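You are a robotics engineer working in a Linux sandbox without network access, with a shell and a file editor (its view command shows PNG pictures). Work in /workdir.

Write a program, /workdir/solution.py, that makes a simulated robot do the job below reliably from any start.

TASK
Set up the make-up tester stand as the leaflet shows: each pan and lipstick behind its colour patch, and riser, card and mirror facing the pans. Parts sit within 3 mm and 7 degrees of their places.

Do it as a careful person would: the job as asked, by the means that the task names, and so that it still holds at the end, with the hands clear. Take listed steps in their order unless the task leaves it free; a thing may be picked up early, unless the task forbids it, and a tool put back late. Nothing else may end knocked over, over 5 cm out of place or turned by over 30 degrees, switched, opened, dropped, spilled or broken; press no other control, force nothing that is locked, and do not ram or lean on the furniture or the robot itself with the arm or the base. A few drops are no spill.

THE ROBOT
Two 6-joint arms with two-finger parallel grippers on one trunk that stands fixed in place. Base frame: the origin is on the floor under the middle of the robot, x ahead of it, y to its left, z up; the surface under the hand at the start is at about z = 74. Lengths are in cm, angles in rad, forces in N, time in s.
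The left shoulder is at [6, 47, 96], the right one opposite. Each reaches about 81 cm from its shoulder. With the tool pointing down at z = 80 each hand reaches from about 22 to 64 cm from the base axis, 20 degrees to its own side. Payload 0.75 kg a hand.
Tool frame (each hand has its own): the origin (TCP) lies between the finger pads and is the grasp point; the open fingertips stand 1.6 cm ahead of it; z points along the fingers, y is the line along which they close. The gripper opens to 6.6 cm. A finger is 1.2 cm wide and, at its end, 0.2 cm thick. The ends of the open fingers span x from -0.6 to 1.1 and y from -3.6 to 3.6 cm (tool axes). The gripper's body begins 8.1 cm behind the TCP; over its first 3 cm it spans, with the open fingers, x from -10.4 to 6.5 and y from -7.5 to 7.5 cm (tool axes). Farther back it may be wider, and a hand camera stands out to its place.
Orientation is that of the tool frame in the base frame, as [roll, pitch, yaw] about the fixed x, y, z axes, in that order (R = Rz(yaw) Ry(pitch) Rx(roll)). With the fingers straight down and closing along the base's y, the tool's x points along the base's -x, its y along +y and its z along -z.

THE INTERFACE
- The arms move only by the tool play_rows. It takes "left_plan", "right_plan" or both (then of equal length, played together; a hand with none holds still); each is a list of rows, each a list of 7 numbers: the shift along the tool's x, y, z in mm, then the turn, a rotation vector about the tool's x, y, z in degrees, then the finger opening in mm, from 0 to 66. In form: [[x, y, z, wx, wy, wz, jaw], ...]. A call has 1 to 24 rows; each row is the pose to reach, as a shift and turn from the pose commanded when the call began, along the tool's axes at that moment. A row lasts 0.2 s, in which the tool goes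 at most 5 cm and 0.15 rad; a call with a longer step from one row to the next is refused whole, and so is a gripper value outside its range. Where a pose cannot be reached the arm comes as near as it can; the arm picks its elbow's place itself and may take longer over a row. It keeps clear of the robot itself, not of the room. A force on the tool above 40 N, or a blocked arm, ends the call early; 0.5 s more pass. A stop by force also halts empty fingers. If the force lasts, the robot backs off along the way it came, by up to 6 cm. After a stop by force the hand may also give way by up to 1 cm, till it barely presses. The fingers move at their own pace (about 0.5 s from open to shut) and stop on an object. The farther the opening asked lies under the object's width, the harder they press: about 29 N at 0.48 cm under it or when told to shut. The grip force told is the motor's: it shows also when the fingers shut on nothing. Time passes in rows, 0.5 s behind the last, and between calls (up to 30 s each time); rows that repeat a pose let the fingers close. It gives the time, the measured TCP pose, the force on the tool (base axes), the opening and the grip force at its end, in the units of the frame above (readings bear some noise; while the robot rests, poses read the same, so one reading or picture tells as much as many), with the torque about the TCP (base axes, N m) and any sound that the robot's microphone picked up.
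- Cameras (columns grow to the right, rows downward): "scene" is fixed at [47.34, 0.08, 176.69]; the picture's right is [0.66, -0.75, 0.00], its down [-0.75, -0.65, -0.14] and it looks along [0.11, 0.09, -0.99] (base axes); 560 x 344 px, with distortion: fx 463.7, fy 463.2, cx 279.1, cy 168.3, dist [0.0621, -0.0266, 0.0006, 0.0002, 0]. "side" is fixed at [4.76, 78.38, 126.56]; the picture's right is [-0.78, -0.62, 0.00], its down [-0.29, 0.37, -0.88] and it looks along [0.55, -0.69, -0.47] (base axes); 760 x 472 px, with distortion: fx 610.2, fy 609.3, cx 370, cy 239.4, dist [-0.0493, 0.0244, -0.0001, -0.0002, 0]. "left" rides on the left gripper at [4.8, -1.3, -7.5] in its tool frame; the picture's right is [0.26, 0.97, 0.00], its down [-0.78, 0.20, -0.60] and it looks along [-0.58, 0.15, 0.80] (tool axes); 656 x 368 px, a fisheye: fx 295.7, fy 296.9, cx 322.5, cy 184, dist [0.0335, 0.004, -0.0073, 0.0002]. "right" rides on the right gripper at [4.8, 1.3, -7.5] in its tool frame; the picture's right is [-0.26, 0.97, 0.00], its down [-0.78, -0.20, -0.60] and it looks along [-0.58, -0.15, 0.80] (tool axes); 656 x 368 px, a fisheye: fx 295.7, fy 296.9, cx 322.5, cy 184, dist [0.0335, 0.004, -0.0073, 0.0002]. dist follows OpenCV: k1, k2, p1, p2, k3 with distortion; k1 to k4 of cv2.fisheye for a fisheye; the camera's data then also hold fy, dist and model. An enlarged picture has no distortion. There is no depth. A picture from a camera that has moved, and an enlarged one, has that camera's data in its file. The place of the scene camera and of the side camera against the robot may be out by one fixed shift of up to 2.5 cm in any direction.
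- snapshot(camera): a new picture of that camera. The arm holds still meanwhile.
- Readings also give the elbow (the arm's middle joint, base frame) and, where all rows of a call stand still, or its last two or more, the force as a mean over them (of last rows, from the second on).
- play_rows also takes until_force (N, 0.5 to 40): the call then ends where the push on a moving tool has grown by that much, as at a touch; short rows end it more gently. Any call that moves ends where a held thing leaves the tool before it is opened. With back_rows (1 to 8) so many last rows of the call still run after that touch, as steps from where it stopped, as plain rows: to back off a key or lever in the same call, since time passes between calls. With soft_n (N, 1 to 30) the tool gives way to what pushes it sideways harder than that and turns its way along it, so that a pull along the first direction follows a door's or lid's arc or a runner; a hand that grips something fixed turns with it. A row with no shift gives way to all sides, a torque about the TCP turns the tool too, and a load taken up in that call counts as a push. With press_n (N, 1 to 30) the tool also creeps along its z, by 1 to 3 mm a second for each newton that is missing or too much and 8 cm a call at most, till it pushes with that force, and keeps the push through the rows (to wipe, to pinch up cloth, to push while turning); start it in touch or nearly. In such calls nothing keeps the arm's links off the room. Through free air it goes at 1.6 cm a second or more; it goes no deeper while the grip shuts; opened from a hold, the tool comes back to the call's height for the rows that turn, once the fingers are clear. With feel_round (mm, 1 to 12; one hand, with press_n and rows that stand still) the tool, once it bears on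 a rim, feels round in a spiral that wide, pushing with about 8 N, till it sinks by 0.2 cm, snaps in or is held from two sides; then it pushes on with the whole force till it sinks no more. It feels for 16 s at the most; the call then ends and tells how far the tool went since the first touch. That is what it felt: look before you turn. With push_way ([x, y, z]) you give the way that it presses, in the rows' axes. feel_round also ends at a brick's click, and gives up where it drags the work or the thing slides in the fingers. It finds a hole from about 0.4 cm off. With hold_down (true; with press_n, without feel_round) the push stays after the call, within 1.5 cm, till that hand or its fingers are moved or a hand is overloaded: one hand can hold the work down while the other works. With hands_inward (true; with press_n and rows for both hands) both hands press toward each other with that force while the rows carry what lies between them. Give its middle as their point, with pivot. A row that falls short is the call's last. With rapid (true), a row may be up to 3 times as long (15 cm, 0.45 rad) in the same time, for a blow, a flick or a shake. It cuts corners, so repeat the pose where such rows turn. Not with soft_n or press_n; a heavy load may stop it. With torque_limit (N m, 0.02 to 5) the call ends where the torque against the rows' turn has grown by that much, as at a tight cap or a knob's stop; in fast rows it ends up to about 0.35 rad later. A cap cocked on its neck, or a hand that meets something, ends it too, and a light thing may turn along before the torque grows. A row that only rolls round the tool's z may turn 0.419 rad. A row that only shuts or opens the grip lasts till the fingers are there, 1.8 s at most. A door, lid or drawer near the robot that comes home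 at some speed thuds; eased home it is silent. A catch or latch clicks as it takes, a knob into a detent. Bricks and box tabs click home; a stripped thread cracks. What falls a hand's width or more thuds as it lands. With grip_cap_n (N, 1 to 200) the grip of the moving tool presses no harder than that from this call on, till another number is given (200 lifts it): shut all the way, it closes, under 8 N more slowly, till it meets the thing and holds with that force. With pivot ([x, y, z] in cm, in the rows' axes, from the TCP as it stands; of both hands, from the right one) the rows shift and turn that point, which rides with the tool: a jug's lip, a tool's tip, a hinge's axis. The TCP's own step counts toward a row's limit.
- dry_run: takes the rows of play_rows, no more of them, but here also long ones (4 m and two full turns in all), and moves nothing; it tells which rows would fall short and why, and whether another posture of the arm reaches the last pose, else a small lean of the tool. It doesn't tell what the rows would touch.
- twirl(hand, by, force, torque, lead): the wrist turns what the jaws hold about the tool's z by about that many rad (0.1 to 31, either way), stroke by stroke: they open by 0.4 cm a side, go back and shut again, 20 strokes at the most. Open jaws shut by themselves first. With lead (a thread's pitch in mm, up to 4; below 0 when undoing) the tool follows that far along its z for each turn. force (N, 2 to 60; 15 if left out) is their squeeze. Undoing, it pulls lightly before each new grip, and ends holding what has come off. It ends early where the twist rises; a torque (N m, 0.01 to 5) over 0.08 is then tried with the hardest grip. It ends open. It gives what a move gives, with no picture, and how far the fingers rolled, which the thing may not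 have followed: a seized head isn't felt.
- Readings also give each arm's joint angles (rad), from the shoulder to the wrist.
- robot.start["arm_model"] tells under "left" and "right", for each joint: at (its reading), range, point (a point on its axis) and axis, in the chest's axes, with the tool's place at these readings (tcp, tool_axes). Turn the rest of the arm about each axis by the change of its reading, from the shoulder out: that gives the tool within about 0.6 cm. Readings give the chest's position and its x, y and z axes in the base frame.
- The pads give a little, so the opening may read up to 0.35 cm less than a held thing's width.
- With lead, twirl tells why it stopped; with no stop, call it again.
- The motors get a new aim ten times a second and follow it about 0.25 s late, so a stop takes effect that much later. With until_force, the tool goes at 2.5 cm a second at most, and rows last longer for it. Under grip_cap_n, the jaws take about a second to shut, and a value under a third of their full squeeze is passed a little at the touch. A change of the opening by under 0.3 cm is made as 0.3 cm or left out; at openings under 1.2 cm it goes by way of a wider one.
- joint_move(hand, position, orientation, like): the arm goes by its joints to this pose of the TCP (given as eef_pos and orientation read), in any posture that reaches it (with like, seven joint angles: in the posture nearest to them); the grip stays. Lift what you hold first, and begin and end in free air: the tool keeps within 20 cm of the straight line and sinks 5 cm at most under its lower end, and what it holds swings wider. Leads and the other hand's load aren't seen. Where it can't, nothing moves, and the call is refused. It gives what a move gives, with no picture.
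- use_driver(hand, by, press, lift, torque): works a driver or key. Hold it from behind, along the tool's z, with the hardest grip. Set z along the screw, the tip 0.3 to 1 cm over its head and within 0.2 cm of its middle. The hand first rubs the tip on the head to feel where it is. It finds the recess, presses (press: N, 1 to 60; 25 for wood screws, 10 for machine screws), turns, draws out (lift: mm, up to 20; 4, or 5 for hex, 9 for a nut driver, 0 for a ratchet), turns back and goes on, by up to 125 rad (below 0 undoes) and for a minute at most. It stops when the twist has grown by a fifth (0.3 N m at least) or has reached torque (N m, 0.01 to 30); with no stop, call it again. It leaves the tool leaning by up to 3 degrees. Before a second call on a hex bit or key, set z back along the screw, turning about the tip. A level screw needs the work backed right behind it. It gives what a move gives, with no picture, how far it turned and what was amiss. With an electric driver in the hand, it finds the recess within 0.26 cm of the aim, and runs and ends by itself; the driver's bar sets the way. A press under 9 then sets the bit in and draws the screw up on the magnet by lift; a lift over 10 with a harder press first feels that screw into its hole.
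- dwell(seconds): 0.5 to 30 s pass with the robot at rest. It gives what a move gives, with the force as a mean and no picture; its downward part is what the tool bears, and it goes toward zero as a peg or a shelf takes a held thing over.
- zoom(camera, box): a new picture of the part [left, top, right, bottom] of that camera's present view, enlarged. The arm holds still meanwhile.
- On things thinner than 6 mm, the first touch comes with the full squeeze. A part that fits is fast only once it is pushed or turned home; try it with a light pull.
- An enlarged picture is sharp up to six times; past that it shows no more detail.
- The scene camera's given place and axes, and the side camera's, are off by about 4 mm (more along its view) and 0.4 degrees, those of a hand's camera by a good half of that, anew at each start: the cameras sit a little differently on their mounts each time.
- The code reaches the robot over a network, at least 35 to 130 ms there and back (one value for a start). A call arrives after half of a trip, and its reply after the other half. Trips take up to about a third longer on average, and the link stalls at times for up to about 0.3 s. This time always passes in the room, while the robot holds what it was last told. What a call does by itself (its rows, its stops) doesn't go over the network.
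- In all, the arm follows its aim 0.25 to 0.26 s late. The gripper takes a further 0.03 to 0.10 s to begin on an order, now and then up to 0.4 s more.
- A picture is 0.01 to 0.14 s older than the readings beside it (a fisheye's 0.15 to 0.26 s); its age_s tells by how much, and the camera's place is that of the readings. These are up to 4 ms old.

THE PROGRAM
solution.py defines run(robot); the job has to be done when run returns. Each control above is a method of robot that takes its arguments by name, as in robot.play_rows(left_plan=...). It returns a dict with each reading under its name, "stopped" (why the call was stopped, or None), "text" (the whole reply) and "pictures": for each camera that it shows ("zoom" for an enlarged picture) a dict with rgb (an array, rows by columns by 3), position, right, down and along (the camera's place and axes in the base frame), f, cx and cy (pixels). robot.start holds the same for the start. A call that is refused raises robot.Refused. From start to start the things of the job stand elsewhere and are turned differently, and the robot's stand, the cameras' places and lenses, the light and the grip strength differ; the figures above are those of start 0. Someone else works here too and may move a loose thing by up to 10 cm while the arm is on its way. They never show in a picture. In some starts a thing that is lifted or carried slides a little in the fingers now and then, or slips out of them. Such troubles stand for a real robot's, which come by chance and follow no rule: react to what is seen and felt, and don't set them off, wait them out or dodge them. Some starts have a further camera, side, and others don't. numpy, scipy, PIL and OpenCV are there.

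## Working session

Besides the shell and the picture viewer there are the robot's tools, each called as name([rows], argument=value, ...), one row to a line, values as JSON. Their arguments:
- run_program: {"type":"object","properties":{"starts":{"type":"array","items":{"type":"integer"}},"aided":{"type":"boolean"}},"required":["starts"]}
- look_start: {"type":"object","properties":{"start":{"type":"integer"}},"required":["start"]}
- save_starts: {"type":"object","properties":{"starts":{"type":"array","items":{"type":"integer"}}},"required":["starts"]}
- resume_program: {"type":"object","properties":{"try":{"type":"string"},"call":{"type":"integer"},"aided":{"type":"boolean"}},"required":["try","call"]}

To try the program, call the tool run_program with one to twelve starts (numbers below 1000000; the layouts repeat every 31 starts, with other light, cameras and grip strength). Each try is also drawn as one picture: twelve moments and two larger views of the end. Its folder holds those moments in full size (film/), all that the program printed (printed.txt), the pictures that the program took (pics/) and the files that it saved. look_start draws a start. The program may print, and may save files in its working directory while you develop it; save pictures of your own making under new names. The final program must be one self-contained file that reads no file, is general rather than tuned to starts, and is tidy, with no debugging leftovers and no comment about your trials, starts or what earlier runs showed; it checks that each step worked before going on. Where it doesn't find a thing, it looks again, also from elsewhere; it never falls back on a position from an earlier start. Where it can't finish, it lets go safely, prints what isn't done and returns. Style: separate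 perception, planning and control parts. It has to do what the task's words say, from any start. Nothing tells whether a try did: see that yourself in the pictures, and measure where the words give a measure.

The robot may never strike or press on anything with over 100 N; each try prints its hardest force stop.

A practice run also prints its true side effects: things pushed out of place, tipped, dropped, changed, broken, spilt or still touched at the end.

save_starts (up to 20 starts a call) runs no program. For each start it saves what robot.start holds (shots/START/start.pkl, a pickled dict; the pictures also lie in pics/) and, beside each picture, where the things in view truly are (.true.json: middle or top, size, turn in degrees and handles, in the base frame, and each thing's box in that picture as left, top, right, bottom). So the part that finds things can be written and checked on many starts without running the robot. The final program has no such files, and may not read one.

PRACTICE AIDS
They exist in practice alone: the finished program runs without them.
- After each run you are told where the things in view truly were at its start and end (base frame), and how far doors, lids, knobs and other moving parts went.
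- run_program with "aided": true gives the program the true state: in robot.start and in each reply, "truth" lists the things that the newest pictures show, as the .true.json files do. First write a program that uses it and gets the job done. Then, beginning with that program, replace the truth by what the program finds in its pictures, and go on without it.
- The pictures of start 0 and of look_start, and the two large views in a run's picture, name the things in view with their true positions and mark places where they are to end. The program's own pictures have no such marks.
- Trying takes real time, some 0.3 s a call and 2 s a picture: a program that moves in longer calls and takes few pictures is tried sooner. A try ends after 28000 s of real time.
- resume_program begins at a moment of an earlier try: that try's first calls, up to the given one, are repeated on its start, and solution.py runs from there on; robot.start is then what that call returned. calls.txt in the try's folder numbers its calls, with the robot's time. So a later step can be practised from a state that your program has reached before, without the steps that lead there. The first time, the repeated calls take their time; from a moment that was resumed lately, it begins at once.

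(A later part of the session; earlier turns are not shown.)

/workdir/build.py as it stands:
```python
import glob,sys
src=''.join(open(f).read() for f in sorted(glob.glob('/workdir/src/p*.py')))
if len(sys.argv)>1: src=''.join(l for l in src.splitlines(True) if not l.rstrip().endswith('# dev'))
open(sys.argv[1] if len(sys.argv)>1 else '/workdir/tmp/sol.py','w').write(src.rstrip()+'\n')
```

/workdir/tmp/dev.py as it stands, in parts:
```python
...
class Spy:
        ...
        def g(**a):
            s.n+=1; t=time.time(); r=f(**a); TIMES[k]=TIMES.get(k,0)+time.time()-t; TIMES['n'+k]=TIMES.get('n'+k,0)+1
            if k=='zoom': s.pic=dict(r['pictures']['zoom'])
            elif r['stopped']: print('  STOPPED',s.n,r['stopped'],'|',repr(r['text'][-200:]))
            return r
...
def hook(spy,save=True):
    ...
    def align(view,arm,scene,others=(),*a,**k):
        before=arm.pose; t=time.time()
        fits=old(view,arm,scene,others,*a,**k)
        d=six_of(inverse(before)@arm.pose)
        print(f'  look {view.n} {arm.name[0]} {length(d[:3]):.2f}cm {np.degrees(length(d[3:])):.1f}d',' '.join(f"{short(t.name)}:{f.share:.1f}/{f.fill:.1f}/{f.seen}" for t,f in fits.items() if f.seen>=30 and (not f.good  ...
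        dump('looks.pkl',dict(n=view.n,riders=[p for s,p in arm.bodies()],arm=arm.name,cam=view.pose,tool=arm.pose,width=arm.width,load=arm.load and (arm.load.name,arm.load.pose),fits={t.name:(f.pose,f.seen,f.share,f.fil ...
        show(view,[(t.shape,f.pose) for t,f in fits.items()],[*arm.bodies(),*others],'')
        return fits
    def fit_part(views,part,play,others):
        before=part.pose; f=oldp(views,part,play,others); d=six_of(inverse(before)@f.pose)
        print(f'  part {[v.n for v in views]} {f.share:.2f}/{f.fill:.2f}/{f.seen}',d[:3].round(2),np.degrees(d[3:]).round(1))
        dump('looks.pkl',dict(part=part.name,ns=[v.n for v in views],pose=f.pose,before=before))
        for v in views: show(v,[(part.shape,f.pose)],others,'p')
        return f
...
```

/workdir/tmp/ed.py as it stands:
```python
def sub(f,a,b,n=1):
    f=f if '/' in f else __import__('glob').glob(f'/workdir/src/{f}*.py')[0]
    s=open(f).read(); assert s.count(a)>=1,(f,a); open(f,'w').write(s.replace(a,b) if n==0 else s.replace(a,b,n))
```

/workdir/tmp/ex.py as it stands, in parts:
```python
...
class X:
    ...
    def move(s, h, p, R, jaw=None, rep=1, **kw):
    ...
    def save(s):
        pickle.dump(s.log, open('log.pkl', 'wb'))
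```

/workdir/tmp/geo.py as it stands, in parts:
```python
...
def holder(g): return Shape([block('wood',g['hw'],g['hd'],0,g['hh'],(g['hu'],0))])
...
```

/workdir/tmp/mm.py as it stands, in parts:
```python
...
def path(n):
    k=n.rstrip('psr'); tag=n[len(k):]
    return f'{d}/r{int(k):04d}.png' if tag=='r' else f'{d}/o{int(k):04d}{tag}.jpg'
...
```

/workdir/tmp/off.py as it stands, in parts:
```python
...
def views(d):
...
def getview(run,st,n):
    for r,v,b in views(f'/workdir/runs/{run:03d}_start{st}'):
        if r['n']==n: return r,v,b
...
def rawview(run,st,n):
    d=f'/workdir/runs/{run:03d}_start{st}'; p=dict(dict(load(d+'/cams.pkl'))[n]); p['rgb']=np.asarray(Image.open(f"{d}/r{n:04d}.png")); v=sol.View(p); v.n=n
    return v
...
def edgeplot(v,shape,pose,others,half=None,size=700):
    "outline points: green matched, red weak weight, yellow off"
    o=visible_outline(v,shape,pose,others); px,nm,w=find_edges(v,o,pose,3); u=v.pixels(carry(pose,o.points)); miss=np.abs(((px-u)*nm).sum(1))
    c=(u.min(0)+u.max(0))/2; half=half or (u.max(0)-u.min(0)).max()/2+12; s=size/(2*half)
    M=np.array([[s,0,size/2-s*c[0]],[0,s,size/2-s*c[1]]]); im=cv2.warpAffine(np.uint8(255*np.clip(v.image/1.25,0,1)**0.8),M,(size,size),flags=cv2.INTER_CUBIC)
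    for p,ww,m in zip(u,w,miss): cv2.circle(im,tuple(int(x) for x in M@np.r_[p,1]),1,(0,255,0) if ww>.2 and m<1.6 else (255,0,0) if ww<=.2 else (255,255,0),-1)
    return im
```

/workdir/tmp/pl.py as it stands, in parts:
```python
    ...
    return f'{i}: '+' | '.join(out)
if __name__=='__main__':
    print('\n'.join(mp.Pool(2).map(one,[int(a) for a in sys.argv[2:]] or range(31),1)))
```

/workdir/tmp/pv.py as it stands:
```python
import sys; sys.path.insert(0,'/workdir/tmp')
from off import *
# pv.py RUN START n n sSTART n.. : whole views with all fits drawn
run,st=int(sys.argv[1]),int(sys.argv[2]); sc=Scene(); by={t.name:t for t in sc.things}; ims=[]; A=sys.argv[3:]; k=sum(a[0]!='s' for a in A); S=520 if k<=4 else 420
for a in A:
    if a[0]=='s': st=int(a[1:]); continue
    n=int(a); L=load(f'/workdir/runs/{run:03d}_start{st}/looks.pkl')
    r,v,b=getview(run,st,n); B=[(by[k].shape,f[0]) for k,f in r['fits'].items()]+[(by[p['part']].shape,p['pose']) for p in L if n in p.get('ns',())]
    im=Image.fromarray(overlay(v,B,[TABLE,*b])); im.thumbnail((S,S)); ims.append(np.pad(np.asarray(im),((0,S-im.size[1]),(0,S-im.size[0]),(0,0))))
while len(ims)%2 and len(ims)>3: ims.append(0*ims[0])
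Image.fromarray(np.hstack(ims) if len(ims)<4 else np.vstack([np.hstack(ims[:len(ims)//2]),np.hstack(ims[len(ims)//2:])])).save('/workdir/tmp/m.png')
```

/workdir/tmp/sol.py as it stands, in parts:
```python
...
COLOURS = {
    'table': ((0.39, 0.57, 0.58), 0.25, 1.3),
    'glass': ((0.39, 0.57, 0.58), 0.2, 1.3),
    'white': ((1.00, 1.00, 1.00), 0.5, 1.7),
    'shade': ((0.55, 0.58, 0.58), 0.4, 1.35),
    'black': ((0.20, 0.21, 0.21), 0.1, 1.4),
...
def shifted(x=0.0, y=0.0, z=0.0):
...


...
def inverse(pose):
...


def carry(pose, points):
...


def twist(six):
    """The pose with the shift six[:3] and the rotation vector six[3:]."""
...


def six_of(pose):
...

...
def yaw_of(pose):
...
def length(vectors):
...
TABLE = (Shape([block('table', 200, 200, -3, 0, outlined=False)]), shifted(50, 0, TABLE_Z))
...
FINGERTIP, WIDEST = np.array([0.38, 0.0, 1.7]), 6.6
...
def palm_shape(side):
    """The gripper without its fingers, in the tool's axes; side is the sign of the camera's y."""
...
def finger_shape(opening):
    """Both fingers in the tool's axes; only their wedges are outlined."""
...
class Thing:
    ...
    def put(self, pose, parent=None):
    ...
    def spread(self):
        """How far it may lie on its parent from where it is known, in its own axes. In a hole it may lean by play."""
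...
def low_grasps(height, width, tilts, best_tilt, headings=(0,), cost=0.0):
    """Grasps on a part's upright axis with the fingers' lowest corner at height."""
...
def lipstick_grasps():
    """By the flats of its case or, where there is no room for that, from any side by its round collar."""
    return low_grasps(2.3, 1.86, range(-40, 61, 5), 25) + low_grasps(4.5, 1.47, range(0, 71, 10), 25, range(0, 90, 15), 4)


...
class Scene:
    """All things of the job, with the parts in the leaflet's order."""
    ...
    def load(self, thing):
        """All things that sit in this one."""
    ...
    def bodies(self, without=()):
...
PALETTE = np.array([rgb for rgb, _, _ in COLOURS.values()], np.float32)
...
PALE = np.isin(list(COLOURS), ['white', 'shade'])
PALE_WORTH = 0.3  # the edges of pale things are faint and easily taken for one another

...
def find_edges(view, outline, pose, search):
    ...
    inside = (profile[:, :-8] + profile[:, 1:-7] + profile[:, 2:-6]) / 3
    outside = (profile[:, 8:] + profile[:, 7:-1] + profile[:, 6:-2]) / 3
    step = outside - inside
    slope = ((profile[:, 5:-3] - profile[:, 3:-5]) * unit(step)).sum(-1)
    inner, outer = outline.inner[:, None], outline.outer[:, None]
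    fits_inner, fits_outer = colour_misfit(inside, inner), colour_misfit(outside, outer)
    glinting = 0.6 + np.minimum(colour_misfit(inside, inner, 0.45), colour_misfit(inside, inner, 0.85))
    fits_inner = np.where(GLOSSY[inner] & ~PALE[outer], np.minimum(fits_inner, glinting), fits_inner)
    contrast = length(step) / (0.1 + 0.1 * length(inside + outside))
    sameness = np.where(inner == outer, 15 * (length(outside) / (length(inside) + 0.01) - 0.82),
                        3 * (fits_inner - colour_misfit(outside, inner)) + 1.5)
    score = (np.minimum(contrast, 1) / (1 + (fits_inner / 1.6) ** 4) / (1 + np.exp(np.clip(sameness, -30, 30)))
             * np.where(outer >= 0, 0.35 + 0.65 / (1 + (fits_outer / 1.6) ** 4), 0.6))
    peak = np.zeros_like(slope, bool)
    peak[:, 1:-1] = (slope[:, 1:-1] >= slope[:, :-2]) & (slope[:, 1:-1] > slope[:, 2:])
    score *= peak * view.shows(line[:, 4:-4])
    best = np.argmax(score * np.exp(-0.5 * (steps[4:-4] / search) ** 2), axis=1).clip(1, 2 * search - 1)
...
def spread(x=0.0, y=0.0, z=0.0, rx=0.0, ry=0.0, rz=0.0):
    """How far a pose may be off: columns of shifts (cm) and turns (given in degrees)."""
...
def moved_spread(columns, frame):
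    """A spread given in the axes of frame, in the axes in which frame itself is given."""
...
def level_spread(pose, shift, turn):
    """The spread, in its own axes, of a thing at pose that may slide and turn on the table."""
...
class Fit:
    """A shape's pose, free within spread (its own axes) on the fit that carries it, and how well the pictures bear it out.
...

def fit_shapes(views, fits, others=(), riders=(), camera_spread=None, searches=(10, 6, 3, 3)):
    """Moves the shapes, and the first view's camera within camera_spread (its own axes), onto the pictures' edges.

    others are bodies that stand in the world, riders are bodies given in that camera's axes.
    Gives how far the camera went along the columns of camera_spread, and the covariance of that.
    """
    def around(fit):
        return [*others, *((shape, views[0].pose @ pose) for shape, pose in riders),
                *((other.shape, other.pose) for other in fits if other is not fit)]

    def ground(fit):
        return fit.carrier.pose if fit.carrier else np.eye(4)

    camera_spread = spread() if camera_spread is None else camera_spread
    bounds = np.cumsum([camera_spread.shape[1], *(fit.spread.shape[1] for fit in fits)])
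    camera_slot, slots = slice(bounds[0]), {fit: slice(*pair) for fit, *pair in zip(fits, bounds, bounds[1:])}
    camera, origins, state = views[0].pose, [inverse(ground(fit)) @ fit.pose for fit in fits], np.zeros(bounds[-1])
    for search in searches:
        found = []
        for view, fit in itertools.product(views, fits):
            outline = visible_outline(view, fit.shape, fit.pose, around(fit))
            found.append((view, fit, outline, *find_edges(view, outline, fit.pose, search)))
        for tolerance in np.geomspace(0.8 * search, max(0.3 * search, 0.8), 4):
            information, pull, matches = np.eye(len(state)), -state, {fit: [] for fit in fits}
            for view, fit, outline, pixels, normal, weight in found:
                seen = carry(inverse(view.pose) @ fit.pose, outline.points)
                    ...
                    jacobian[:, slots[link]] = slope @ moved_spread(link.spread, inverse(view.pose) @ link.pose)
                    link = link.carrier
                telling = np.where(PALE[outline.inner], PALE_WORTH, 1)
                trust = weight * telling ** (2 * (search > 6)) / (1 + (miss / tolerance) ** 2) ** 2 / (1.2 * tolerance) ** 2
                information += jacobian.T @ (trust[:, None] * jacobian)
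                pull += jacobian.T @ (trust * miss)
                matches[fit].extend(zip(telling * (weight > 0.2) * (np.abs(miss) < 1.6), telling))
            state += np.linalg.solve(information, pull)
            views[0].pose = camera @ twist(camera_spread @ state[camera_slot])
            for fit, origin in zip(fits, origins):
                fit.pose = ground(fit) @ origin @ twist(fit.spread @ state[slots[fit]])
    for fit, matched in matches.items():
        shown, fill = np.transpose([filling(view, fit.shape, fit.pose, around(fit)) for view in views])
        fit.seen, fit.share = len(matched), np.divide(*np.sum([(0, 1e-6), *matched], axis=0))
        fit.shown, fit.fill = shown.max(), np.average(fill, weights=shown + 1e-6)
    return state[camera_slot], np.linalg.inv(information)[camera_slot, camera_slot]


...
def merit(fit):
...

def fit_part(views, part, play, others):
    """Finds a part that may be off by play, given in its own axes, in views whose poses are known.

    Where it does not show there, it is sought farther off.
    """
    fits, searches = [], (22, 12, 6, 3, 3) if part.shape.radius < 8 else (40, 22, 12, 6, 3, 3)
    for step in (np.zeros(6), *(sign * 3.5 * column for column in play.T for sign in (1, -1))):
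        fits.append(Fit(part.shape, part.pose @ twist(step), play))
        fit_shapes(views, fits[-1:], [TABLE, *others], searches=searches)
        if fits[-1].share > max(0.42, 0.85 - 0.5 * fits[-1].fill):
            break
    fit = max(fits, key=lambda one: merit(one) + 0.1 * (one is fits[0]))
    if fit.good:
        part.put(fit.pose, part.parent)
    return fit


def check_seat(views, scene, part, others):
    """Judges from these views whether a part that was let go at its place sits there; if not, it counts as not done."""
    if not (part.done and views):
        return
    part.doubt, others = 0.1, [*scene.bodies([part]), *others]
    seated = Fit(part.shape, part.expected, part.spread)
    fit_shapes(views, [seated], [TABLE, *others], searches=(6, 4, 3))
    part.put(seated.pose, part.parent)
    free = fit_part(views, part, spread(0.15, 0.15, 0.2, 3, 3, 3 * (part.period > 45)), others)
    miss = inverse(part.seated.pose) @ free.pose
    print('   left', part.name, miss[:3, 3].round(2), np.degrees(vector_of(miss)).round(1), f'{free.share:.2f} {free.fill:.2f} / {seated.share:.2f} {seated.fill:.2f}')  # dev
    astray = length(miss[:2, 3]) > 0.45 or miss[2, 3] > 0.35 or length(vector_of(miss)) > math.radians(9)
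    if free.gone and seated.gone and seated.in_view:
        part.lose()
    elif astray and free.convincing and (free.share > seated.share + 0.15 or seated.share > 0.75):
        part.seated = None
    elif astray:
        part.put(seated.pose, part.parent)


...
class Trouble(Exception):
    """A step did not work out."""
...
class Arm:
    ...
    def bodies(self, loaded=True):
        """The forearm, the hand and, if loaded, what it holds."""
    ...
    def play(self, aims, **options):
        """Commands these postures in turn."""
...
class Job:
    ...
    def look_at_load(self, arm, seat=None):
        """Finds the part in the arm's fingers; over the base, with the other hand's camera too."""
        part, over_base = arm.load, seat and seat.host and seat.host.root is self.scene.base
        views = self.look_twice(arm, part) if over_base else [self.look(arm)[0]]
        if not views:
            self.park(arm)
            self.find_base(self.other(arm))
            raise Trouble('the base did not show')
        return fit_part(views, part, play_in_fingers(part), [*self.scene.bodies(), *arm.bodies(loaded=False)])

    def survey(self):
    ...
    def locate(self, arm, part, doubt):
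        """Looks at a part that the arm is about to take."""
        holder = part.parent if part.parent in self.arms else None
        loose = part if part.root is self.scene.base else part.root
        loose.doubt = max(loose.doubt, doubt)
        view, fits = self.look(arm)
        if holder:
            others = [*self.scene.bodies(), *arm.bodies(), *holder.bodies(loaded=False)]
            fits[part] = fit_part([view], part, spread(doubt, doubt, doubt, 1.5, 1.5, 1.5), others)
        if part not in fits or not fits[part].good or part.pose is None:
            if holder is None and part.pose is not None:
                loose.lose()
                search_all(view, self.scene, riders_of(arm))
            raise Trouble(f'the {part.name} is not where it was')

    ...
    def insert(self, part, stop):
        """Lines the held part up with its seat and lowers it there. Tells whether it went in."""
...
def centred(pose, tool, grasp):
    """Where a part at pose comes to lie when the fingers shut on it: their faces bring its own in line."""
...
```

```bash
cd /workdir && sed -n '/== red lipstick/,/== big/p' runs/026_start71/log.txt | cut -c1-170 | grep -v sunk | head -70; grep -c "" runs/026_start71/log.txt; grep -h "missed" runs/02[2-6]*/log.txt | sort | uniq -c
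```

```text
== red lipstick call 152
red lipstick cost 100.0 None None
  look 157 l 0.14cm 0.2d leaflet:0.0/1.0/30 mirror:0.3/0.3/54 0.3s
  look 159 l 0.02cm 0.1d  0.3s
  look 166 l 0.12cm 0.1d base:1.0/1.0/89 0.1s
  part [166] 0.72/0.95/194 [-0.    0.04 -0.  ] [ 0.5 -0.5 -0. ]
red lipstick cost 5.57 [('right', 30, 0.0, 1.47), ('right', 30, 0.0, 1.47)] (2, 0)
  look 175 r 0.24cm 0.5d base:0.8/0.9/244 leaflet:0.0/0.8/49 slim brush:0.4/0.5/131 0.3s
  look 177 r 0.08cm 0.1d base:0.6/0.9/119 0.3s
Trouble: the fingers missed the red lipstick.
red lipstick cost 6.31 [('right', 30, 0.0, 1.47), ('right', 30, 0.0, 1.47)] (2, 0)
  look 185 r 0.07cm 0.3d base:0.8/0.9/249 leaflet:0.0/0.7/51 0.3s
  look 187 r 0.04cm 0.2d base:0.6/0.8/131 leaflet:0.0/0.7/32 0.2s
  look 192 r 0.16cm 0.4d base:0.8/1.0/167 0.4s
  part [192] 0.40/0.75/193 [0.01 0.1  0.02] [ 1.3 -0.7  0.2]
red lipstick cost 0.2 [('left', 25, 0.0, 1.86), ('left', 25, 0.0, 1.86)] (2, 0)
  look 201 l 0.05cm 0.2d base:0.9/0.9/218 mirror:0.2/0.7/274 0.4s
  look 203 l 0.08cm 0.1d base:0.9/1.0/112 mirror:0.3/0.5/263 0.5s
Trouble: the fingers missed the red lipstick.
red lipstick cost 0.23 [('left', 30, 0.0, 1.86), ('left', 30, 0.0, 1.86)] (2, 0)
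  look 209 l 0.05cm 0.0d base:0.9/0.9/227 mirror:0.2/0.6/272 0.4s
  look 211 l 0.04cm 0.2d base:0.9/0.9/129 mirror:0.3/0.0/245 0.4s
Trouble: the fingers missed the red lipstick.
red lipstick cost 0.51 [('left', 35, 0.0, 1.86), ('left', 35, 0.0, 1.86)] (2, 0)
  look 218 l 0.01cm 0.1d base:0.9/0.9/242 mirror:0.2/0.4/267 0.5s
  look 220 l 0.03cm 0.1d base:1.0/1.0/135 mirror:0.3/0.0/238 0.4s
Trouble: the fingers missed the red lipstick.
red lipstick cost 0.6 [('left', 20, 0.0, 1.86), ('left', 20, 0.0, 1.86)] (2, 0)
  look 226 l 0.06cm 0.1d base:0.9/0.9/228 mirror:0.3/0.6/279 0.5s
  look 228 l 0.10cm 0.1d base:0.9/1.0/107 mirror:0.3/0.6/160 0.4s
Trouble: the fingers missed the red lipstick.
red lipstick cost 1.1 [('left', 15, 0.0, 1.86), ('left', 15, 0.0, 1.86)] (2, 0)
  look 234 l 0.02cm 0.0d base:0.9/0.9/248 mirror:0.3/0.6/280 0.3s
  look 236 l 0.10cm 0.1d base:0.8/1.0/86 purpleL:0.7/0.0/34 0.4s
  look 242 l 0.06cm 0.3d base:0.9/1.0/135 0.5s
  look 243 r 0.17cm 0.5d base:0.8/1.0/116 0.6s
  part [242, 243] 0.65/0.72/243 [-0.28  0.01  0.16] [ 0.8 -0.9  0.3]
  look 247 l 0.05cm 0.1d base:1.0/1.0/76 0.4s
  look 248 r 0.03cm 0.0d base:0.7/1.0/214 0.6s
  part [247, 248] 0.64/0.84/243 [ 0.01 -0.   -0.02] [-0.   0.1  0.2]
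   miss [0.04 0.02 1.81] [-0.3  0.4  0.4]
  look 253 l 0.06cm 0.2d base:0.9/1.0/245 0.4s
  look 254 r 0.08cm 0.1d base:0.8/0.9/301 0.6s
  part [253, 254] 0.64/0.53/314 [-0.01 -0.02 -0.  ] [-0.2  0.1 -0. ]
   left red lipstick [-0.   -0.08 -0.04] [-0.1 -0.9  0.1] 0.64 0.53 / 0.65 0.53
== big brush call 254
190
      3 Trouble: the fingers missed the card.
      5 Trouble: the fingers missed the red lipstick.
```

```bash
cd /workdir && grep -l "missed the card" runs/02[2-6]*/log.txt; python3 tmp/pv.py 26 71 175 177 201 203
```

```text
runs/022_start87/log.txt
```

View /workdir/tmp/m.png

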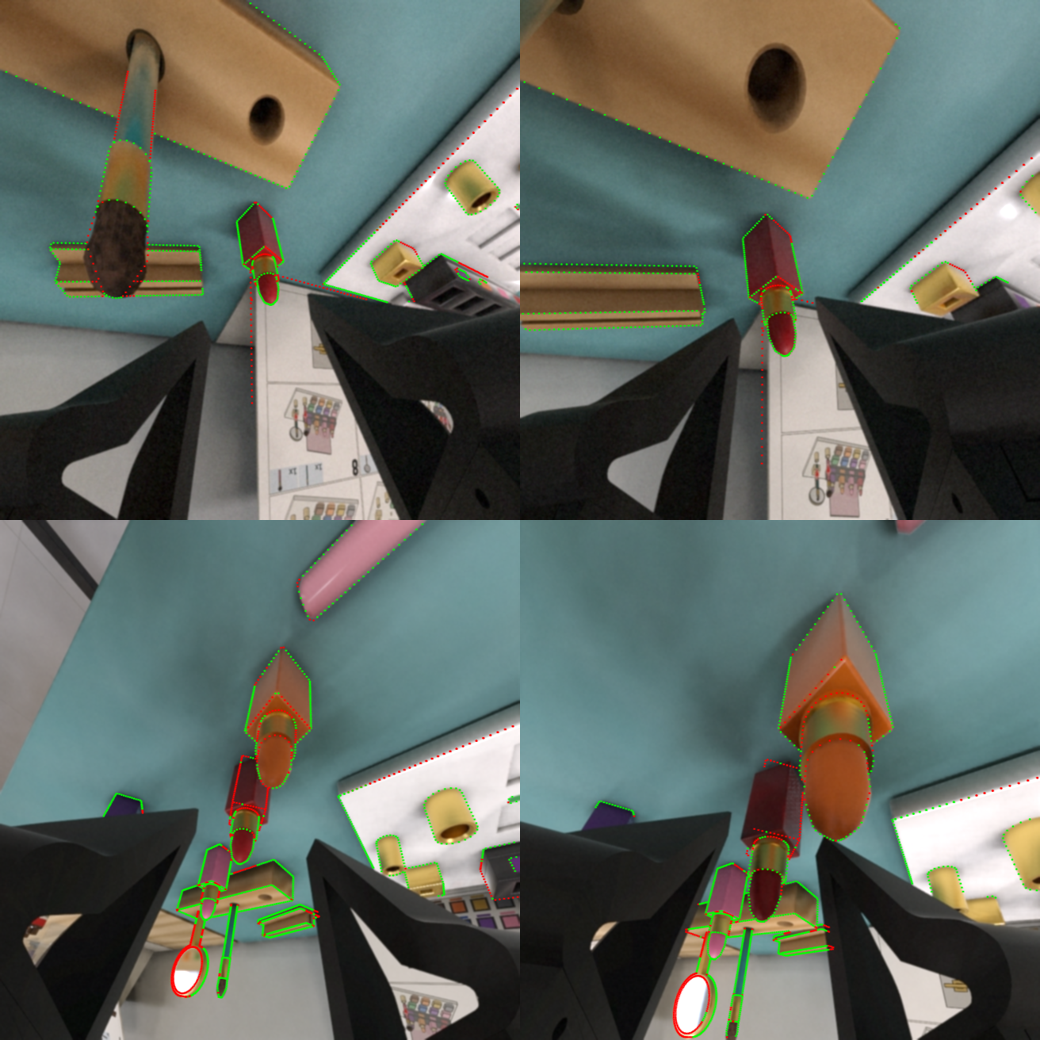

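```bash
cd /workdir && grep -n "" runs/026_start71/calls.txt | sed -n '177,182p;187,191p;203,207p;211,214p;236,240p' | cut -c1-200; python3 - <<'E'
import sys; sys.path.insert(0,'/workdir/tmp')
from off import *
d='runs/026_start71'
for r in load(d+'/looks.pkl'):
    if 'cam' in r and 150<r['n']<245 and 'red lipstick' in r['fits']:
        f=r['fits']['red lipstick']; print(r['n'],f[0][:3,3].round(2),round(yaw_of(f[0])%90,1),f[1],round(f[2],2),round(f[3],2))
    if r.get('part')=='red lipstick': print('  part',r['ns'],r['pose'][:3,3].round(2),round(yaw_of(r['pose'])%90,1))
E
```

```text
177:177 411.8 s zoom
178:178 413.7 s play_rows
179:179 415.0 s play_rows
180:180 416.4 s play_rows
181:181 417.8 s play_rows
182:182 419.2 s play_rows
187:187 428.3 s zoom
188:188 430.4 s play_rows
189:189 431.7 s play_rows
190:190 433.2 s play_rows
191:191 437.3 s play_rows
203:203 460.8 s zoom
204:204 462.9 s play_rows
205:205 464.2 s play_rows
206:206 465.6 s play_rows
207:207 468.0 s play_rows
211:211 472.6 s zoom
212:212 474.7 s play_rows
213:213 476.0 s play_rows
214:214 477.4 s play_rows
236:236 509.8 s zoom
237:237 511.9 s play_rows
238:238 513.2 s play_rows
239:239 514.8 s play_rows
240:240 520.2 s play_rows
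157 [63.65 -5.21 74.  ] 68.9 149 0.8 0.72
159 [63.61 -5.14 74.  ] 68.3 126 0.78 0.7
175 [63.65 -5.04 74.  ] 68.9 205 0.77 0.6
177 [63.66 -5.02 74.  ] 68.8 203 0.76 0.63
185 [63.75 -4.63 74.  ] 76.6 205 0.48 0.65
187 [63.77 -4.58 74.  ] 84.8 205 0.44 0.7
  part [192] [46.36 -1.4  75.54] 40.0
201 [46.33 -1.14 74.  ] 42.6 141 0.53 0.75
203 [46.3  -1.09 74.  ] 42.7 150 0.51 0.84
209 [46.42 -1.18 74.  ] 37.8 138 0.61 0.76
211 [46.39 -1.18 74.  ] 39.3 134 0.5 0.85
218 [46.5  -1.15 74.  ] 37.5 117 0.66 0.71
220 [46.5  -1.17 74.  ] 37.4 101 0.53 0.65
226 [46.52 -1.1  74.  ] 30.9 172 0.42 0.65
228 [46.52 -1.04 74.  ] 25.1 161 0.61 0.81
234 [46.59 -1.07 74.  ] 9.7 185 0.49 0.5
236 [46.59 -1.05 74.  ] 0.7 191 0.52 0.76
  part [242, 243] [61.39 24.35 80.65] 89.1
  part [247, 248] [61.95 24.54 78.75] 89.3
  part [253, 254] [61.9  24.44 76.87] 88.9
  part [281, 284] [61.87 24.46 77.04] 89.9
```

```bash
cd /workdir && cat > tmp/e.py <<'E'
from ed import sub
sub('p30',"PALE_WORTH = 0.3","FAINT = np.isin(list(COLOURS), ['card', 'blush', 'cream'])\nPALE_WORTH = 0.3")
sub('p30',"    contrast = length(step) / (0.1 + 0.1 * length(inside + outside))","    contrast = (1 + 2 * FAINT[inner]) * length(step) / (0.1 + 0.1 * length(inside + outside))")
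sub('p30',"camera_spread=None, searches=(10, 6, 3, 3)):\n    \"\"\"Moves","camera_spread=None, searches=(10, 6, 3, 3), start=0.0):\n    \"\"\"Moves")
sub('p30',"""    others are bodies that stand in the world, riders are bodies given in that camera's axes.
""","""    others are bodies that stand in the world, riders are bodies given in that camera's axes.
    start tells how far out along the columns of all the spreads the search begins.
""")
sub('p30',"""    camera_spread = spread() if camera_spread is None else camera_spread
    bounds""","""    def move():
        views[0].pose = camera @ twist(camera_spread @ state[camera_slot])
        for fit, origin in zip(fits, origins):
            fit.pose = ground(fit) @ origin @ twist(fit.spread @ state[slots[fit]])

    camera_spread = spread() if camera_spread is None else camera_spread
    bounds""")
sub('p30',"for fit in fits], np.zeros(bounds[-1])\n","for fit in fits], np.zeros(bounds[-1]) + start\n    move()\n")
sub('p30',"""            views[0].pose = camera @ twist(camera_spread @ state[camera_slot])
            for fit, origin in zip(fits, origins):
                fit.pose = ground(fit) @ origin @ twist(fit.spread @ state[slots[fit]])
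""","""            move()
""")
sub('p38','''def fit_part(views, part, play, others):
    """Finds a part that may be off by play, given in its own axes, in views whose poses are known.

    Where it does not show there, it is sought farther off.
    """
    fits, searches = [], (22, 12, 6, 3, 3) if part.shape.radius < 8 else (40, 22, 12, 6, 3, 3)
    for step in (np.zeros(6), *(sign * 3.5 * column for column in play.T for sign in (1, -1))):
        fits.append(Fit(part.shape, part.pose @ twist(step), play))
        fit_shapes(views, fits[-1:], [TABLE, *others], searches=searches)
        if fits[-1].share > max(0.42, 0.85 - 0.5 * fits[-1].fill):
            break
    fit = max(fits, key=lambda one: merit(one) + 0.1 * (one is fits[0]))
    if fit.good:
''','''def fit_part(views, part, play, others, enough=0.42):
    """Finds a part that may be off by play, given in its own axes, in views whose poses are known.

    Where not enough of its outline shows there, it is sought farther off.
    """
    def tried(starts):
        for start in starts:
            fit = Fit(part.shape, part.pose, play)
            fit_shapes(views, [fit], [TABLE, *others], searches=(40, 22, 12, 6, 3, 3)[part.shape.radius < 8:], start=start)
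            yield fit
            if fit.share > max(enough, 0.85 - 0.5 * fit.fill):
                return

    ways = np.kron(np.eye(play.shape[1]), [[1], [-1]])
    fits = list(tried([0, *3.5 * ways]))
    if not any(fit.good for fit in fits):
        fits += [fit for fit in tried(9 * ways) if fit.convincing]
    fit = max(fits, key=lambda one: merit(one) + 0.1 * (one is fits[0]))
    if fit.good:
''')
sub('p38',"    if free.gone and seated.gone and seated.in_view:","    if seated.gone and seated.in_view and not free.good:")
sub('p70',"""            raise Trouble('the base did not show')
""","""            raise Trouble('the base did not show')
        part.put(centred(part.pose, arm.pose, arm.grasp), arm)
""")
sub('p70',"""        if holder:
            others = [*self.scene.bodies(), *arm.bodies(), *holder.bodies(loaded=False)]
            fits[part] = fit_part([view], part, spread(doubt, doubt, doubt, 1.5, 1.5, 1.5), others)
""","""        others = [*self.scene.bodies([part]), *arm.bodies()]
        if holder:
            fits[part] = fit_part([view], part, spread(doubt, doubt, doubt, 1.5, 1.5, 1.5), [*others, *holder.bodies(loaded=False)])
        elif part.parent is None and part.pose is not None and part in fits and fits[part].share < 0.7 and part.period == 90:
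            fits[part] = fit_part([view], part, level_spread(part.pose, 0.15, 9), others, enough=0.7)
""")
sub('p25',"low_grasps(4.5, 1.47,","low_grasps(4.7, 1.47,")
E
python3 tmp/e.py && sed -i 's/def fit_part(views,part,play,others):/def fit_part(views,part,play,others,**k):/; s/f=oldp(views,part,play,others);/f=oldp(views,part,play,others,**k);/' tmp/dev.py && python3 build.py && cat > tmp/t.py <<'E'
import sys; sys.path.insert(0,'/workdir/tmp')
from off import *
S={t.name:t for t in Scene().things}
d='runs/026_start71'; L=load(d+'/looks.pkl')
for n in (177,185,187,201,203,209,211,226,228,236):
    r,v,b=getview(26,71,n); p=S['red lipstick']; p.put(r['fits'][p.name][0]); y0=yaw_of(p.pose)%90
    oth=b+[(S[k].shape,f[0]) for k,f in r['fits'].items() if k!=p.name]; t=time.time()
    f=fit_part([v],p,level_spread(p.pose,.15,9),oth,enough=.7); print(n,round(y0),round(r['fits'][p.name][2],2),'->',round(yaw_of(f.pose)%90),f'{f.share:.2f} {f.fill:.2f} {f.seen} {time.time()-t:.1f}s')
for run,st,keys in ((26,71,(94,102,108,119,124,135,147)),(26,79,(77,91,96,101))):
    d=f'runs/{run:03d}_start{st}'; L=load(d+'/looks.pkl'); cams={r['n']:r for r in L if 'cam' in r}
    for rec in L:
        if rec.get('part')=='card' and rec['ns'][0] in keys:
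            vs=[]; oth=[]
            for n in rec['ns']:
                r,v,b=getview(run,st,n); vs.append(v); oth+=b
            c=cams[rec['ns'][0]]; oth+=[(S[k].shape,f[0]) for k,f in c['fits'].items() if k!='card']
            p=S['card']; tool=c['tool']
            if len(vs)==2:
                h=inverse(tool)@rec['before']; g=min(p.grasps,key=lambda g:length(six_of(h@g.pose)*(1,1,1,10,10,10)))
                p.put(centred(rec['before'],tool,g)); play=moved_spread(spread(0.2, 0.04, 0.2, 0.7, 3, 0.7), inverse(p.pose)@tool @ shifted(*FINGERTIP))
            else: p.put(rec['before']); play=spread(.6,.6,.6,1.5,1.5,1.5)
            t=time.time(); f=fit_part(vs,p,play,oth); dd=six_of(inverse(rec['before'])@f.pose); h=inverse(tool)@f.pose
            print(st,rec['ns'],f'{f.share:.2f}/{f.fill:.2f}/{f.seen}',dd[:3].round(2),np.degrees(dd[3:]).round(1),(carry(h,[(-6,0,0),(6,0,0),(0,0,13)])[:,1]*np.sign(h[1,1])).round(2),f'{time.time()-t:.1f}s')
E
python3 tmp/t.py
```

```text
Traceback (most recent call last):
  File "/workdir/tmp/t.py", line 8, in <module>
    f=fit_part([v],p,level_spread(p.pose,.15,9),oth,enough=.7); print(n,round(y0),round(r['fits'][p.name][2],2),'->',round(yaw_of(f.pose)%90),f'{f.share:.2f} {f.fill:.2f} {f.seen} {time.time()-t:.1f}s')
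  File "/workdir/tmp/sol.py", line 1194, in fit_part
    fits = list(tried([0, *3.5 * ways]))
  File "/workdir/tmp/sol.py", line 1188, in tried
    fit_shapes(views, [fit], [TABLE, *others], searches=(40, 22, 12, 6, 3, 3)[part.shape.radius < 8:], start=start)
                                                        ~~~~~~~~~~~~~~~~~~~~~^^^^^^^^^^^^^^^^^^^^^^^^
TypeError: slice indices must be integers or None or have an __index__ method
```

```bash
cd /workdir && cat > tmp/e.py <<'E'
from ed import sub
sub('p38',"searches=(40, 22, 12, 6, 3, 3)[part.shape.radius < 8:], start=start)","searches=searches, start=start)")
sub('p38',"    ways = np.kron(","    searches = (22, 12, 6, 3, 3) if part.shape.radius < 8 else (40, 22, 12, 6, 3, 3)\n    ways = np.kron(")
E
python3 tmp/e.py && python3 build.py && python3 tmp/t.py
```

```text
177 69 0.76 -> 69 0.76 0.63 203 0.0s
185 77 0.48 -> 78 0.49 0.66 205 0.2s
187 85 0.44 -> 37 0.77 0.76 159 0.2s
201 43 0.53 -> 77 0.71 0.77 184 0.0s
203 43 0.51 -> 76 0.58 0.86 201 0.2s
209 38 0.61 -> 78 0.77 0.80 177 0.2s
211 39 0.5 -> 68 0.75 0.85 132 0.0s
226 31 0.42 -> 8 0.55 0.66 204 0.2s
228 25 0.61 -> 22 0.59 0.81 170 0.2s
236 1 0.52 -> 83 0.54 0.75 203 0.2s
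71 [94, 95] 0.45/0.86/463 [ 0.39 -0.07  0.7 ] [-0.4 -1.4  0.1] [-0.08 -0.07  0.01] 0.2s
71 [102, 103] 0.43/0.83/464 [0.01 0.03 0.03] [ 0.6 -0.2 -1.3] [-0.09 -0.07  0.03] 1.7s
71 [108, 109] 0.50/0.85/448 [0.77 0.01 0.43] [ 0.1 -4.9 -0.1] [-0.15 -0.14  0.03] 0.2s
71 [119, 120] 0.29/0.84/484 [ 0.95 -0.01  0.57] [-0.1 -5.3 -0.1] [-0.2  -0.19  0.05] 3.3s
71 [124, 125] 0.35/0.83/488 [0.87 0.22 0.46] [ 1. -5. -0.] [0.03 0.03 0.02] 1.7s
71 [135, 136] 0.39/0.84/467 [0.91 0.2  0.48] [ 1.  -5.1 -0. ] [0.01 0.02 0.01] 1.7s
71 [147, 148] 0.61/0.77/293 [ 0.13 -0.21  0.05] [-1.  -0.6 -0.1] [-0.12 -0.14  0.04] 0.2s
79 [77] 0.44/0.94/52 [ 0.    0.5  -0.02] [-0.7 -0.  -0.6] [0.65 0.56 0.74] 0.1s
79 [91, 92] 0.17/0.93/452 [-0.14 -0.07  0.3 ] [-0.2 -0.6 -0.3] [-0.03 -0.1  -0.03] 3.4s
79 [96, 97] 0.12/0.89/324 [-0.52 -0.03 -0.38] [-0.1  2.  -0.1] [-0.02 -0.03 -0.01] 3.2s
79 [101, 102] 0.26/0.93/290 [-0.09 -0.04  0.36] [-0.2 -0.6  0.1] [-0.05 -0.03  0.01] 1.6s
```

```bash
cd /workdir && cat > tmp/cf.py <<'E'
import sys; sys.path.insert(0,'/workdir/tmp')
from off import *
S={t.name:t for t in Scene().things}
def case(run,st,n,name='card'):
    d=f'/workdir/runs/{run:03d}_start{st}'; L=load(d+'/looks.pkl'); cams={r['n']:r for r in L if 'cam' in r}
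    rec=[r for r in L if r.get('part')==name and r['ns'][0]==n][0]; vs=[]; oth=[]
    for n in rec['ns']:
        v=rawview(run,st,n); r=cams[n]; v.pose=r['cam']; vs.append(v)
        oth+=[(palm_shape(-1 if r['arm']=='left' else 1),r['riders'][1]),(finger_shape(round(r['width'],1)),r['riders'][2])]
    c=cams[rec['ns'][0]]; oth+=[(S[k].shape,f[0]) for k,f in {**cams[n]['fits'],**c['fits']}.items() if k!=name]
    p=S[name]; tool=c['tool']; h=inverse(tool)@rec['before']; g=min(p.grasps,key=lambda g:length(six_of(h@g.pose)*(1,1,1,10,10,10)))
    p.put(centred(rec['before'],tool,g)); play=moved_spread(spread(0.2, 0.04, 0.2, 0.7, 3, 0.7), inverse(p.pose)@tool @ shifted(*FINGERTIP))
    return vs,p,play,oth,rec,tool
if __name__=='__main__':
    old=sol.fit_shapes; ims=[]
    for a in ((26,79,91),(26,71,119)):
        vs,p,play,oth,rec,tool=case(*a)
        def f(views,fits,*a,**k):
            r=old(views,fits,*a,**k); x=fits[0]; dd=six_of(inverse(rec['before'])@x.pose)
            if a and len(sys.argv)>1: print(k.get('start'),f'{x.share:.2f}/{x.fill:.2f}/{x.seen}',dd[:3].round(2),np.degrees(dd[3:]).round(1))
            return r
        sol.fit_shapes=f if a[1]==79 else old
        fit=fit_part(vs,p,play,oth); ims+=[edgeplot(vs[1],p.shape,fit.pose,[TABLE,*oth],size=620)]
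    Image.fromarray(np.hstack(ims)).save('tmp/m.png')
E
python3 tmp/cf.py v | tail -13
```

```text
[-0.  -0.  -0.  -0.  -0.  -3.5] 0.12/0.90/459 [-0.42  0.   -0.35] [ 0.2  0.9 -0.2]
[9. 0. 0. 0. 0. 0.] 0.17/0.93/452 [-0.15 -0.01  0.3 ] [ 0.1 -0.6 -0.3]
[-9. -0. -0. -0. -0. -0.] 0.12/0.91/460 [-0.51 -0.04 -0.36] [-0.2  1.5  0.2]
[0. 9. 0. 0. 0. 0.] 0.13/0.90/458 [-0.4   0.01 -0.27] [ 0.2  0.8 -0.2]
[-0. -9. -0. -0. -0. -0.] 0.13/0.90/457 [-0.39 -0.02 -0.24] [ 0.1  0.8 -0.2]
[0. 0. 9. 0. 0. 0.] 0.09/0.91/461 [-0.72 -0.07 -0.53] [-0.4  2.8  0.2]
[-0. -0. -9. -0. -0. -0.] 0.17/0.94/452 [-0.15 -0.02  0.3 ] [ 0.  -0.6 -0.3]
[0. 0. 0. 9. 0. 0.] 0.16/0.93/452 [-0.13 -0.09  0.3 ] [-0.3 -0.6 -0.4]
[-0. -0. -0. -9. -0. -0.] 0.12/0.89/460 [-0.44 -0.04 -0.36] [-0.1  1.1 -0.1]
[0. 0. 0. 0. 9. 0.] 0.11/0.95/444 [0.72 0.03 0.63] [ 0.1 -5.2  0.4]
[-0. -0. -0. -0. -9. -0.] 0.12/0.90/460 [-0.42  0.01 -0.34] [ 0.2  0.9 -0.2]
[0. 0. 0. 0. 0. 9.] 0.12/0.90/459 [-0.42 -0.01 -0.35] [ 0.1  0.9 -0.2]
[-0. -0. -0. -0. -0. -9.] 0.12/0.90/460 [-0.4  -0.   -0.32] [ 0.1  0.9 -0.2]
```

View /workdir/tmp/m.png

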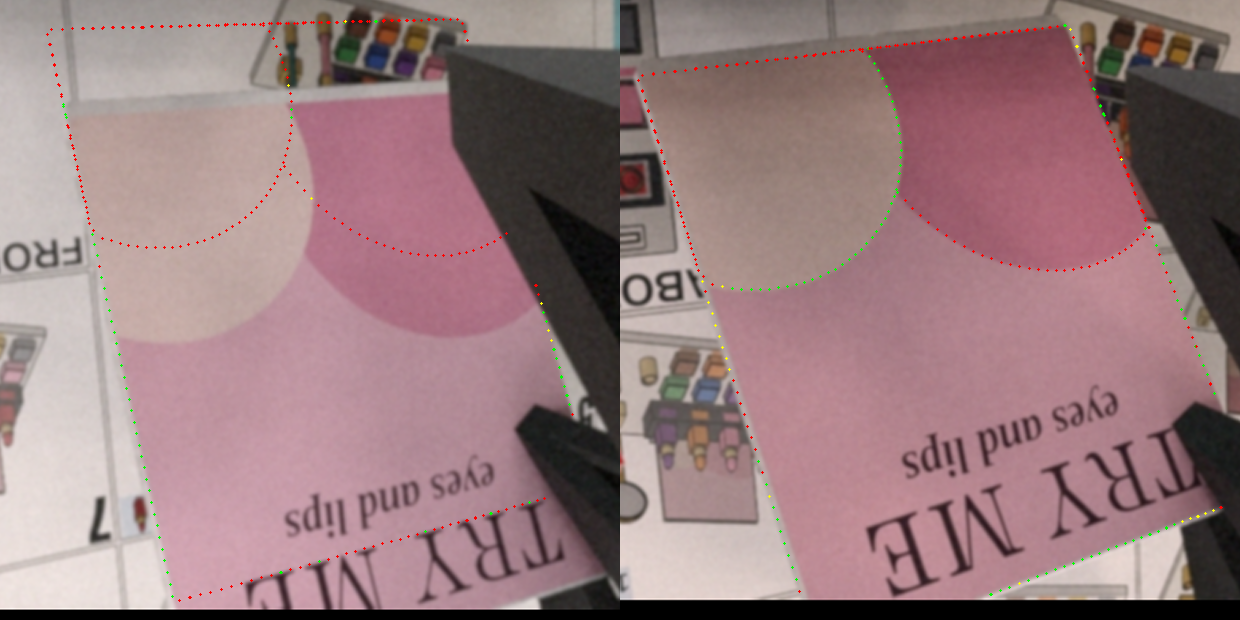

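```bash
cd /workdir && cat > tmp/e.py <<'E'
from ed import sub
sub('p30',"def likeness(pixels, colour):",'''def hue_step(first, second):
    return second / (second.sum(-1, keepdims=True) + 1e-6) - first / (first.sum(-1, keepdims=True) + 1e-6)


def likeness(pixels, colour):''')
sub('p30',"""    score = (np.minimum(contrast, 1)""","""    tint = hue_step(PALETTE[inner], PALETTE[outer])
    tinted = (hue_step(inside, outside) * tint).sum(-1) / (length(tint) ** 2 + 1e-6)
    sameness = np.where(FAINT[inner], np.minimum(sameness, 3.2 - 8 * tinted), sameness)
    score = (np.minimum(contrast, 1)""")
sub('p30',"FAINT = np.isin(list(COLOURS), ['card', 'blush', 'cream'])","FAINT = np.isin(list(COLOURS), ['card', 'blush', 'cream'])  # told from their neighbours by little but a tint")
E
python3 tmp/e.py && python3 build.py && python3 tmp/cf.py v | tail -3;  python3 tmp/t.py | tail -11
```

```text
[-0. -0. -0. -0. -9. -0.] 0.19/0.90/455 [-0.15 -0.01 -0.01] [ 0.1 -0.6 -0.3]
[0. 0. 0. 0. 0. 9.] 0.19/0.92/455 [-0.18  0.03  0.14] [ 0.2 -0.5 -0.2]
[-0. -0. -0. -0. -0. -9.] 0.20/0.91/454 [-0.15 -0.02  0.  ] [ 0.  -0.6 -0.4]
71 [94, 95] 0.88/0.86/462 [ 0.4  -0.11  0.7 ] [-0.5 -1.4 -0.2] [-0.08 -0.13  0.01] 0.2s
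71 [102, 103] 0.81/0.83/454 [0.04 0.01 0.03] [ 0.5 -0.3 -1.4] [-0.11 -0.1   0.03] 0.2s
71 [108, 109] 0.94/0.85/448 [ 0.8  -0.02  0.43] [ 0.  -5.  -0.4] [-0.15 -0.22  0.02] 0.2s
71 [119, 120] 0.87/0.83/483 [ 0.95 -0.    0.55] [ 0.1 -5.6 -0.7] [-0.12 -0.25  0.02] 0.2s
71 [124, 125] 0.88/0.83/482 [0.98 0.05 0.46] [ 0.4 -5.5 -0.7] [-0.08 -0.2   0.01] 0.2s
71 [135, 136] 0.89/0.83/456 [0.97 0.12 0.46] [ 0.8 -5.9 -0.5] [-0.02 -0.12 -0.01] 0.2s
71 [147, 148] 0.94/0.77/293 [ 0.16 -0.22  0.05] [-1.  -0.8 -0.2] [-0.12 -0.14  0.04] 0.2s
79 [77] 0.44/0.94/52 [ 0.    0.5  -0.02] [-0.7 -0.  -0.6] [0.65 0.56 0.74] 0.0s
79 [91, 92] 0.22/0.93/452 [-0.12 -0.1   0.3 ] [-0.3 -0.7 -0.4] [-0.06 -0.14 -0.04] 3.6s
79 [96, 97] 0.23/0.89/343 [-0.02 -0.17 -0.37] [-0.6 -0.7 -0.6] [-0.11 -0.23 -0.05] 3.5s
79 [101, 102] 0.33/0.93/292 [-0.08 -0.05  0.36] [-0.2 -0.7  0.2] [-0.06 -0.03  0.01] 1.7s
```

View /workdir/tmp/m.png

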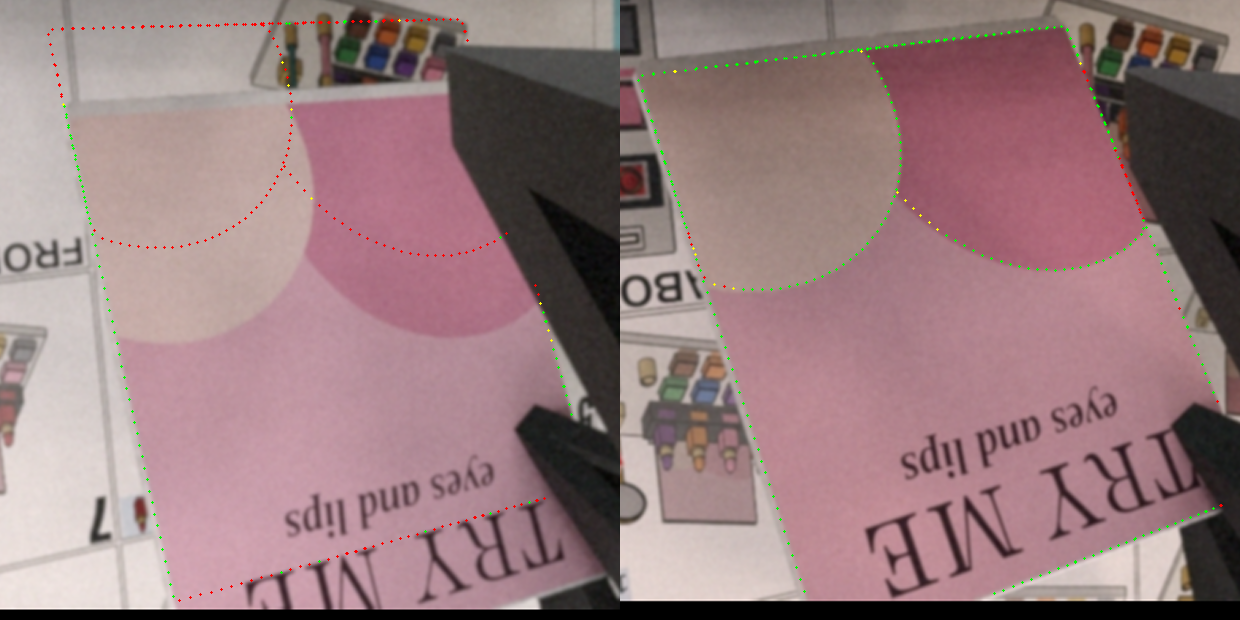

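```bash
cd /workdir && cat > tmp/e.py <<'E'
from ed import sub
sub('p38','''    def tried(starts):
        for start in starts:
            fit = Fit(part.shape, part.pose, play)
''','''    def tried(columns):
        for start in (0, *np.kron(np.eye(columns.shape[1]), [[3.5], [-3.5]])):
            fit = Fit(part.shape, part.pose, columns)
''')
sub('p38','''    ways = np.kron(np.eye(play.shape[1]), [[1], [-1]])
    fits = list(tried([0, *3.5 * ways]))
    if not any(fit.good for fit in fits):
        fits += [fit for fit in tried(9 * ways) if fit.convincing]
''','''    fits = list(tried(play))
    if max(fit.share for fit in fits) < 0.42:
        fits += [fit for fit in tried(3 * play) if fit.convincing]
''')
E
python3 tmp/e.py && python3 build.py && python3 tmp/t.py | tail -4; cat tmp/st3.py | head -40
```

```text
79 [77] 0.44/0.94/52 [ 0.    0.5  -0.02] [-0.7 -0.  -0.6] [0.65 0.56 0.74] 0.0s
79 [91, 92] 0.87/0.97/356 [-0.1  -0.18  2.45] [-0.6 -0.8 -0.7] [-0.11 -0.25 -0.05] 2.1s
79 [96, 97] 0.91/0.96/367 [-0.06 -0.19  2.46] [-0.8 -0.7 -0.3] [-0.16 -0.21 -0.01] 2.1s
79 [101, 102] 0.90/0.96/382 [-0.01 -0.22  2.53] [-0.9 -0.9 -0.5] [-0.16 -0.27 -0.01] 2.5s
# offline replay of the survey looks of a full run: st3.py RUN
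from st2 import *
def one(d):
    i=int(d.split('start')[1]); fs=sorted(glob.glob(d+'/job*.pkl'),key=lambda f:int(f.split('job')[-1][:-4]))
    if not fs: return ''
    old=pickle.load(open(fs[0],'rb')).scene; out=[]; last=int(fs[0].split('job')[-1][:-4]); t=time.time()
    S=Scene(); S.settle(S.base,old.base.pose); S.settle(S.leaflet,old.leaflet.pose)
    job=types.SimpleNamespace(scene=S,other=lambda a:types.SimpleNamespace(bodies=lambda:[]))
    for k,(r,v,b) in enumerate(views(d)):
        if r['n']>last: break
        sol.Job.take_in(job,v,FA(r,b),(14,8,4,3))
        if k>=1: out.append(f"{i} {r['n']} "+errors(S,i))
        if k>=3 and not S.missing: break
    return '\n'.join(out[:1]+out[-1:])+f' {time.time()-t:.0f}s'
if __name__=='__main__':
    print('\n'.join(mp.Pool(2).map(one,sorted(glob.glob('/workdir/runs/%03d_*'%int(sys.argv[1]))))))
```

```bash
cd /workdir && ls shots/0/ shots/0/pics | head -20; python3 - <<'E'
import json,glob
for f in glob.glob('/workdir/shots/*/pics/*.true.json'):
    T=json.load(open(f)); T=T if isinstance(T,list) else T.get('things',T)
    hit=[t for t in T if 'card' in t['name'] or 'mirror' in t['name']]
    if len(hit)>1: print(f,hit,[t for t in T if 'base' in t['name']]); break
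E
```

```text
shots/0/:
pics
start.pkl

shots/0/pics:
000_left.json
000_left.png
000_left.true.json
000_right.json
000_right.png
000_right.true.json
000_scene.json
000_scene.png
000_scene.true.json
000_side.json
000_side.png
000_side.true.json
```

```bash
cd /workdir && python3 - <<'E'
import json,glob
k=0
for f in glob.glob('/workdir/shots/*/pics/*.true.json'):
    T=json.load(open(f)); T=T if isinstance(T,list) else T.get('things',T)
    hit=[t for t in T if 'card' in str(t) or 'mirror' in str(t)]
    if hit: print(f,hit); k+=1
    if k>2: break
print([t for t in json.load(open('/workdir/shots/0/pics/000_scene.true.json')) if 'base' in str(t)])
E
```

```text
[]
```

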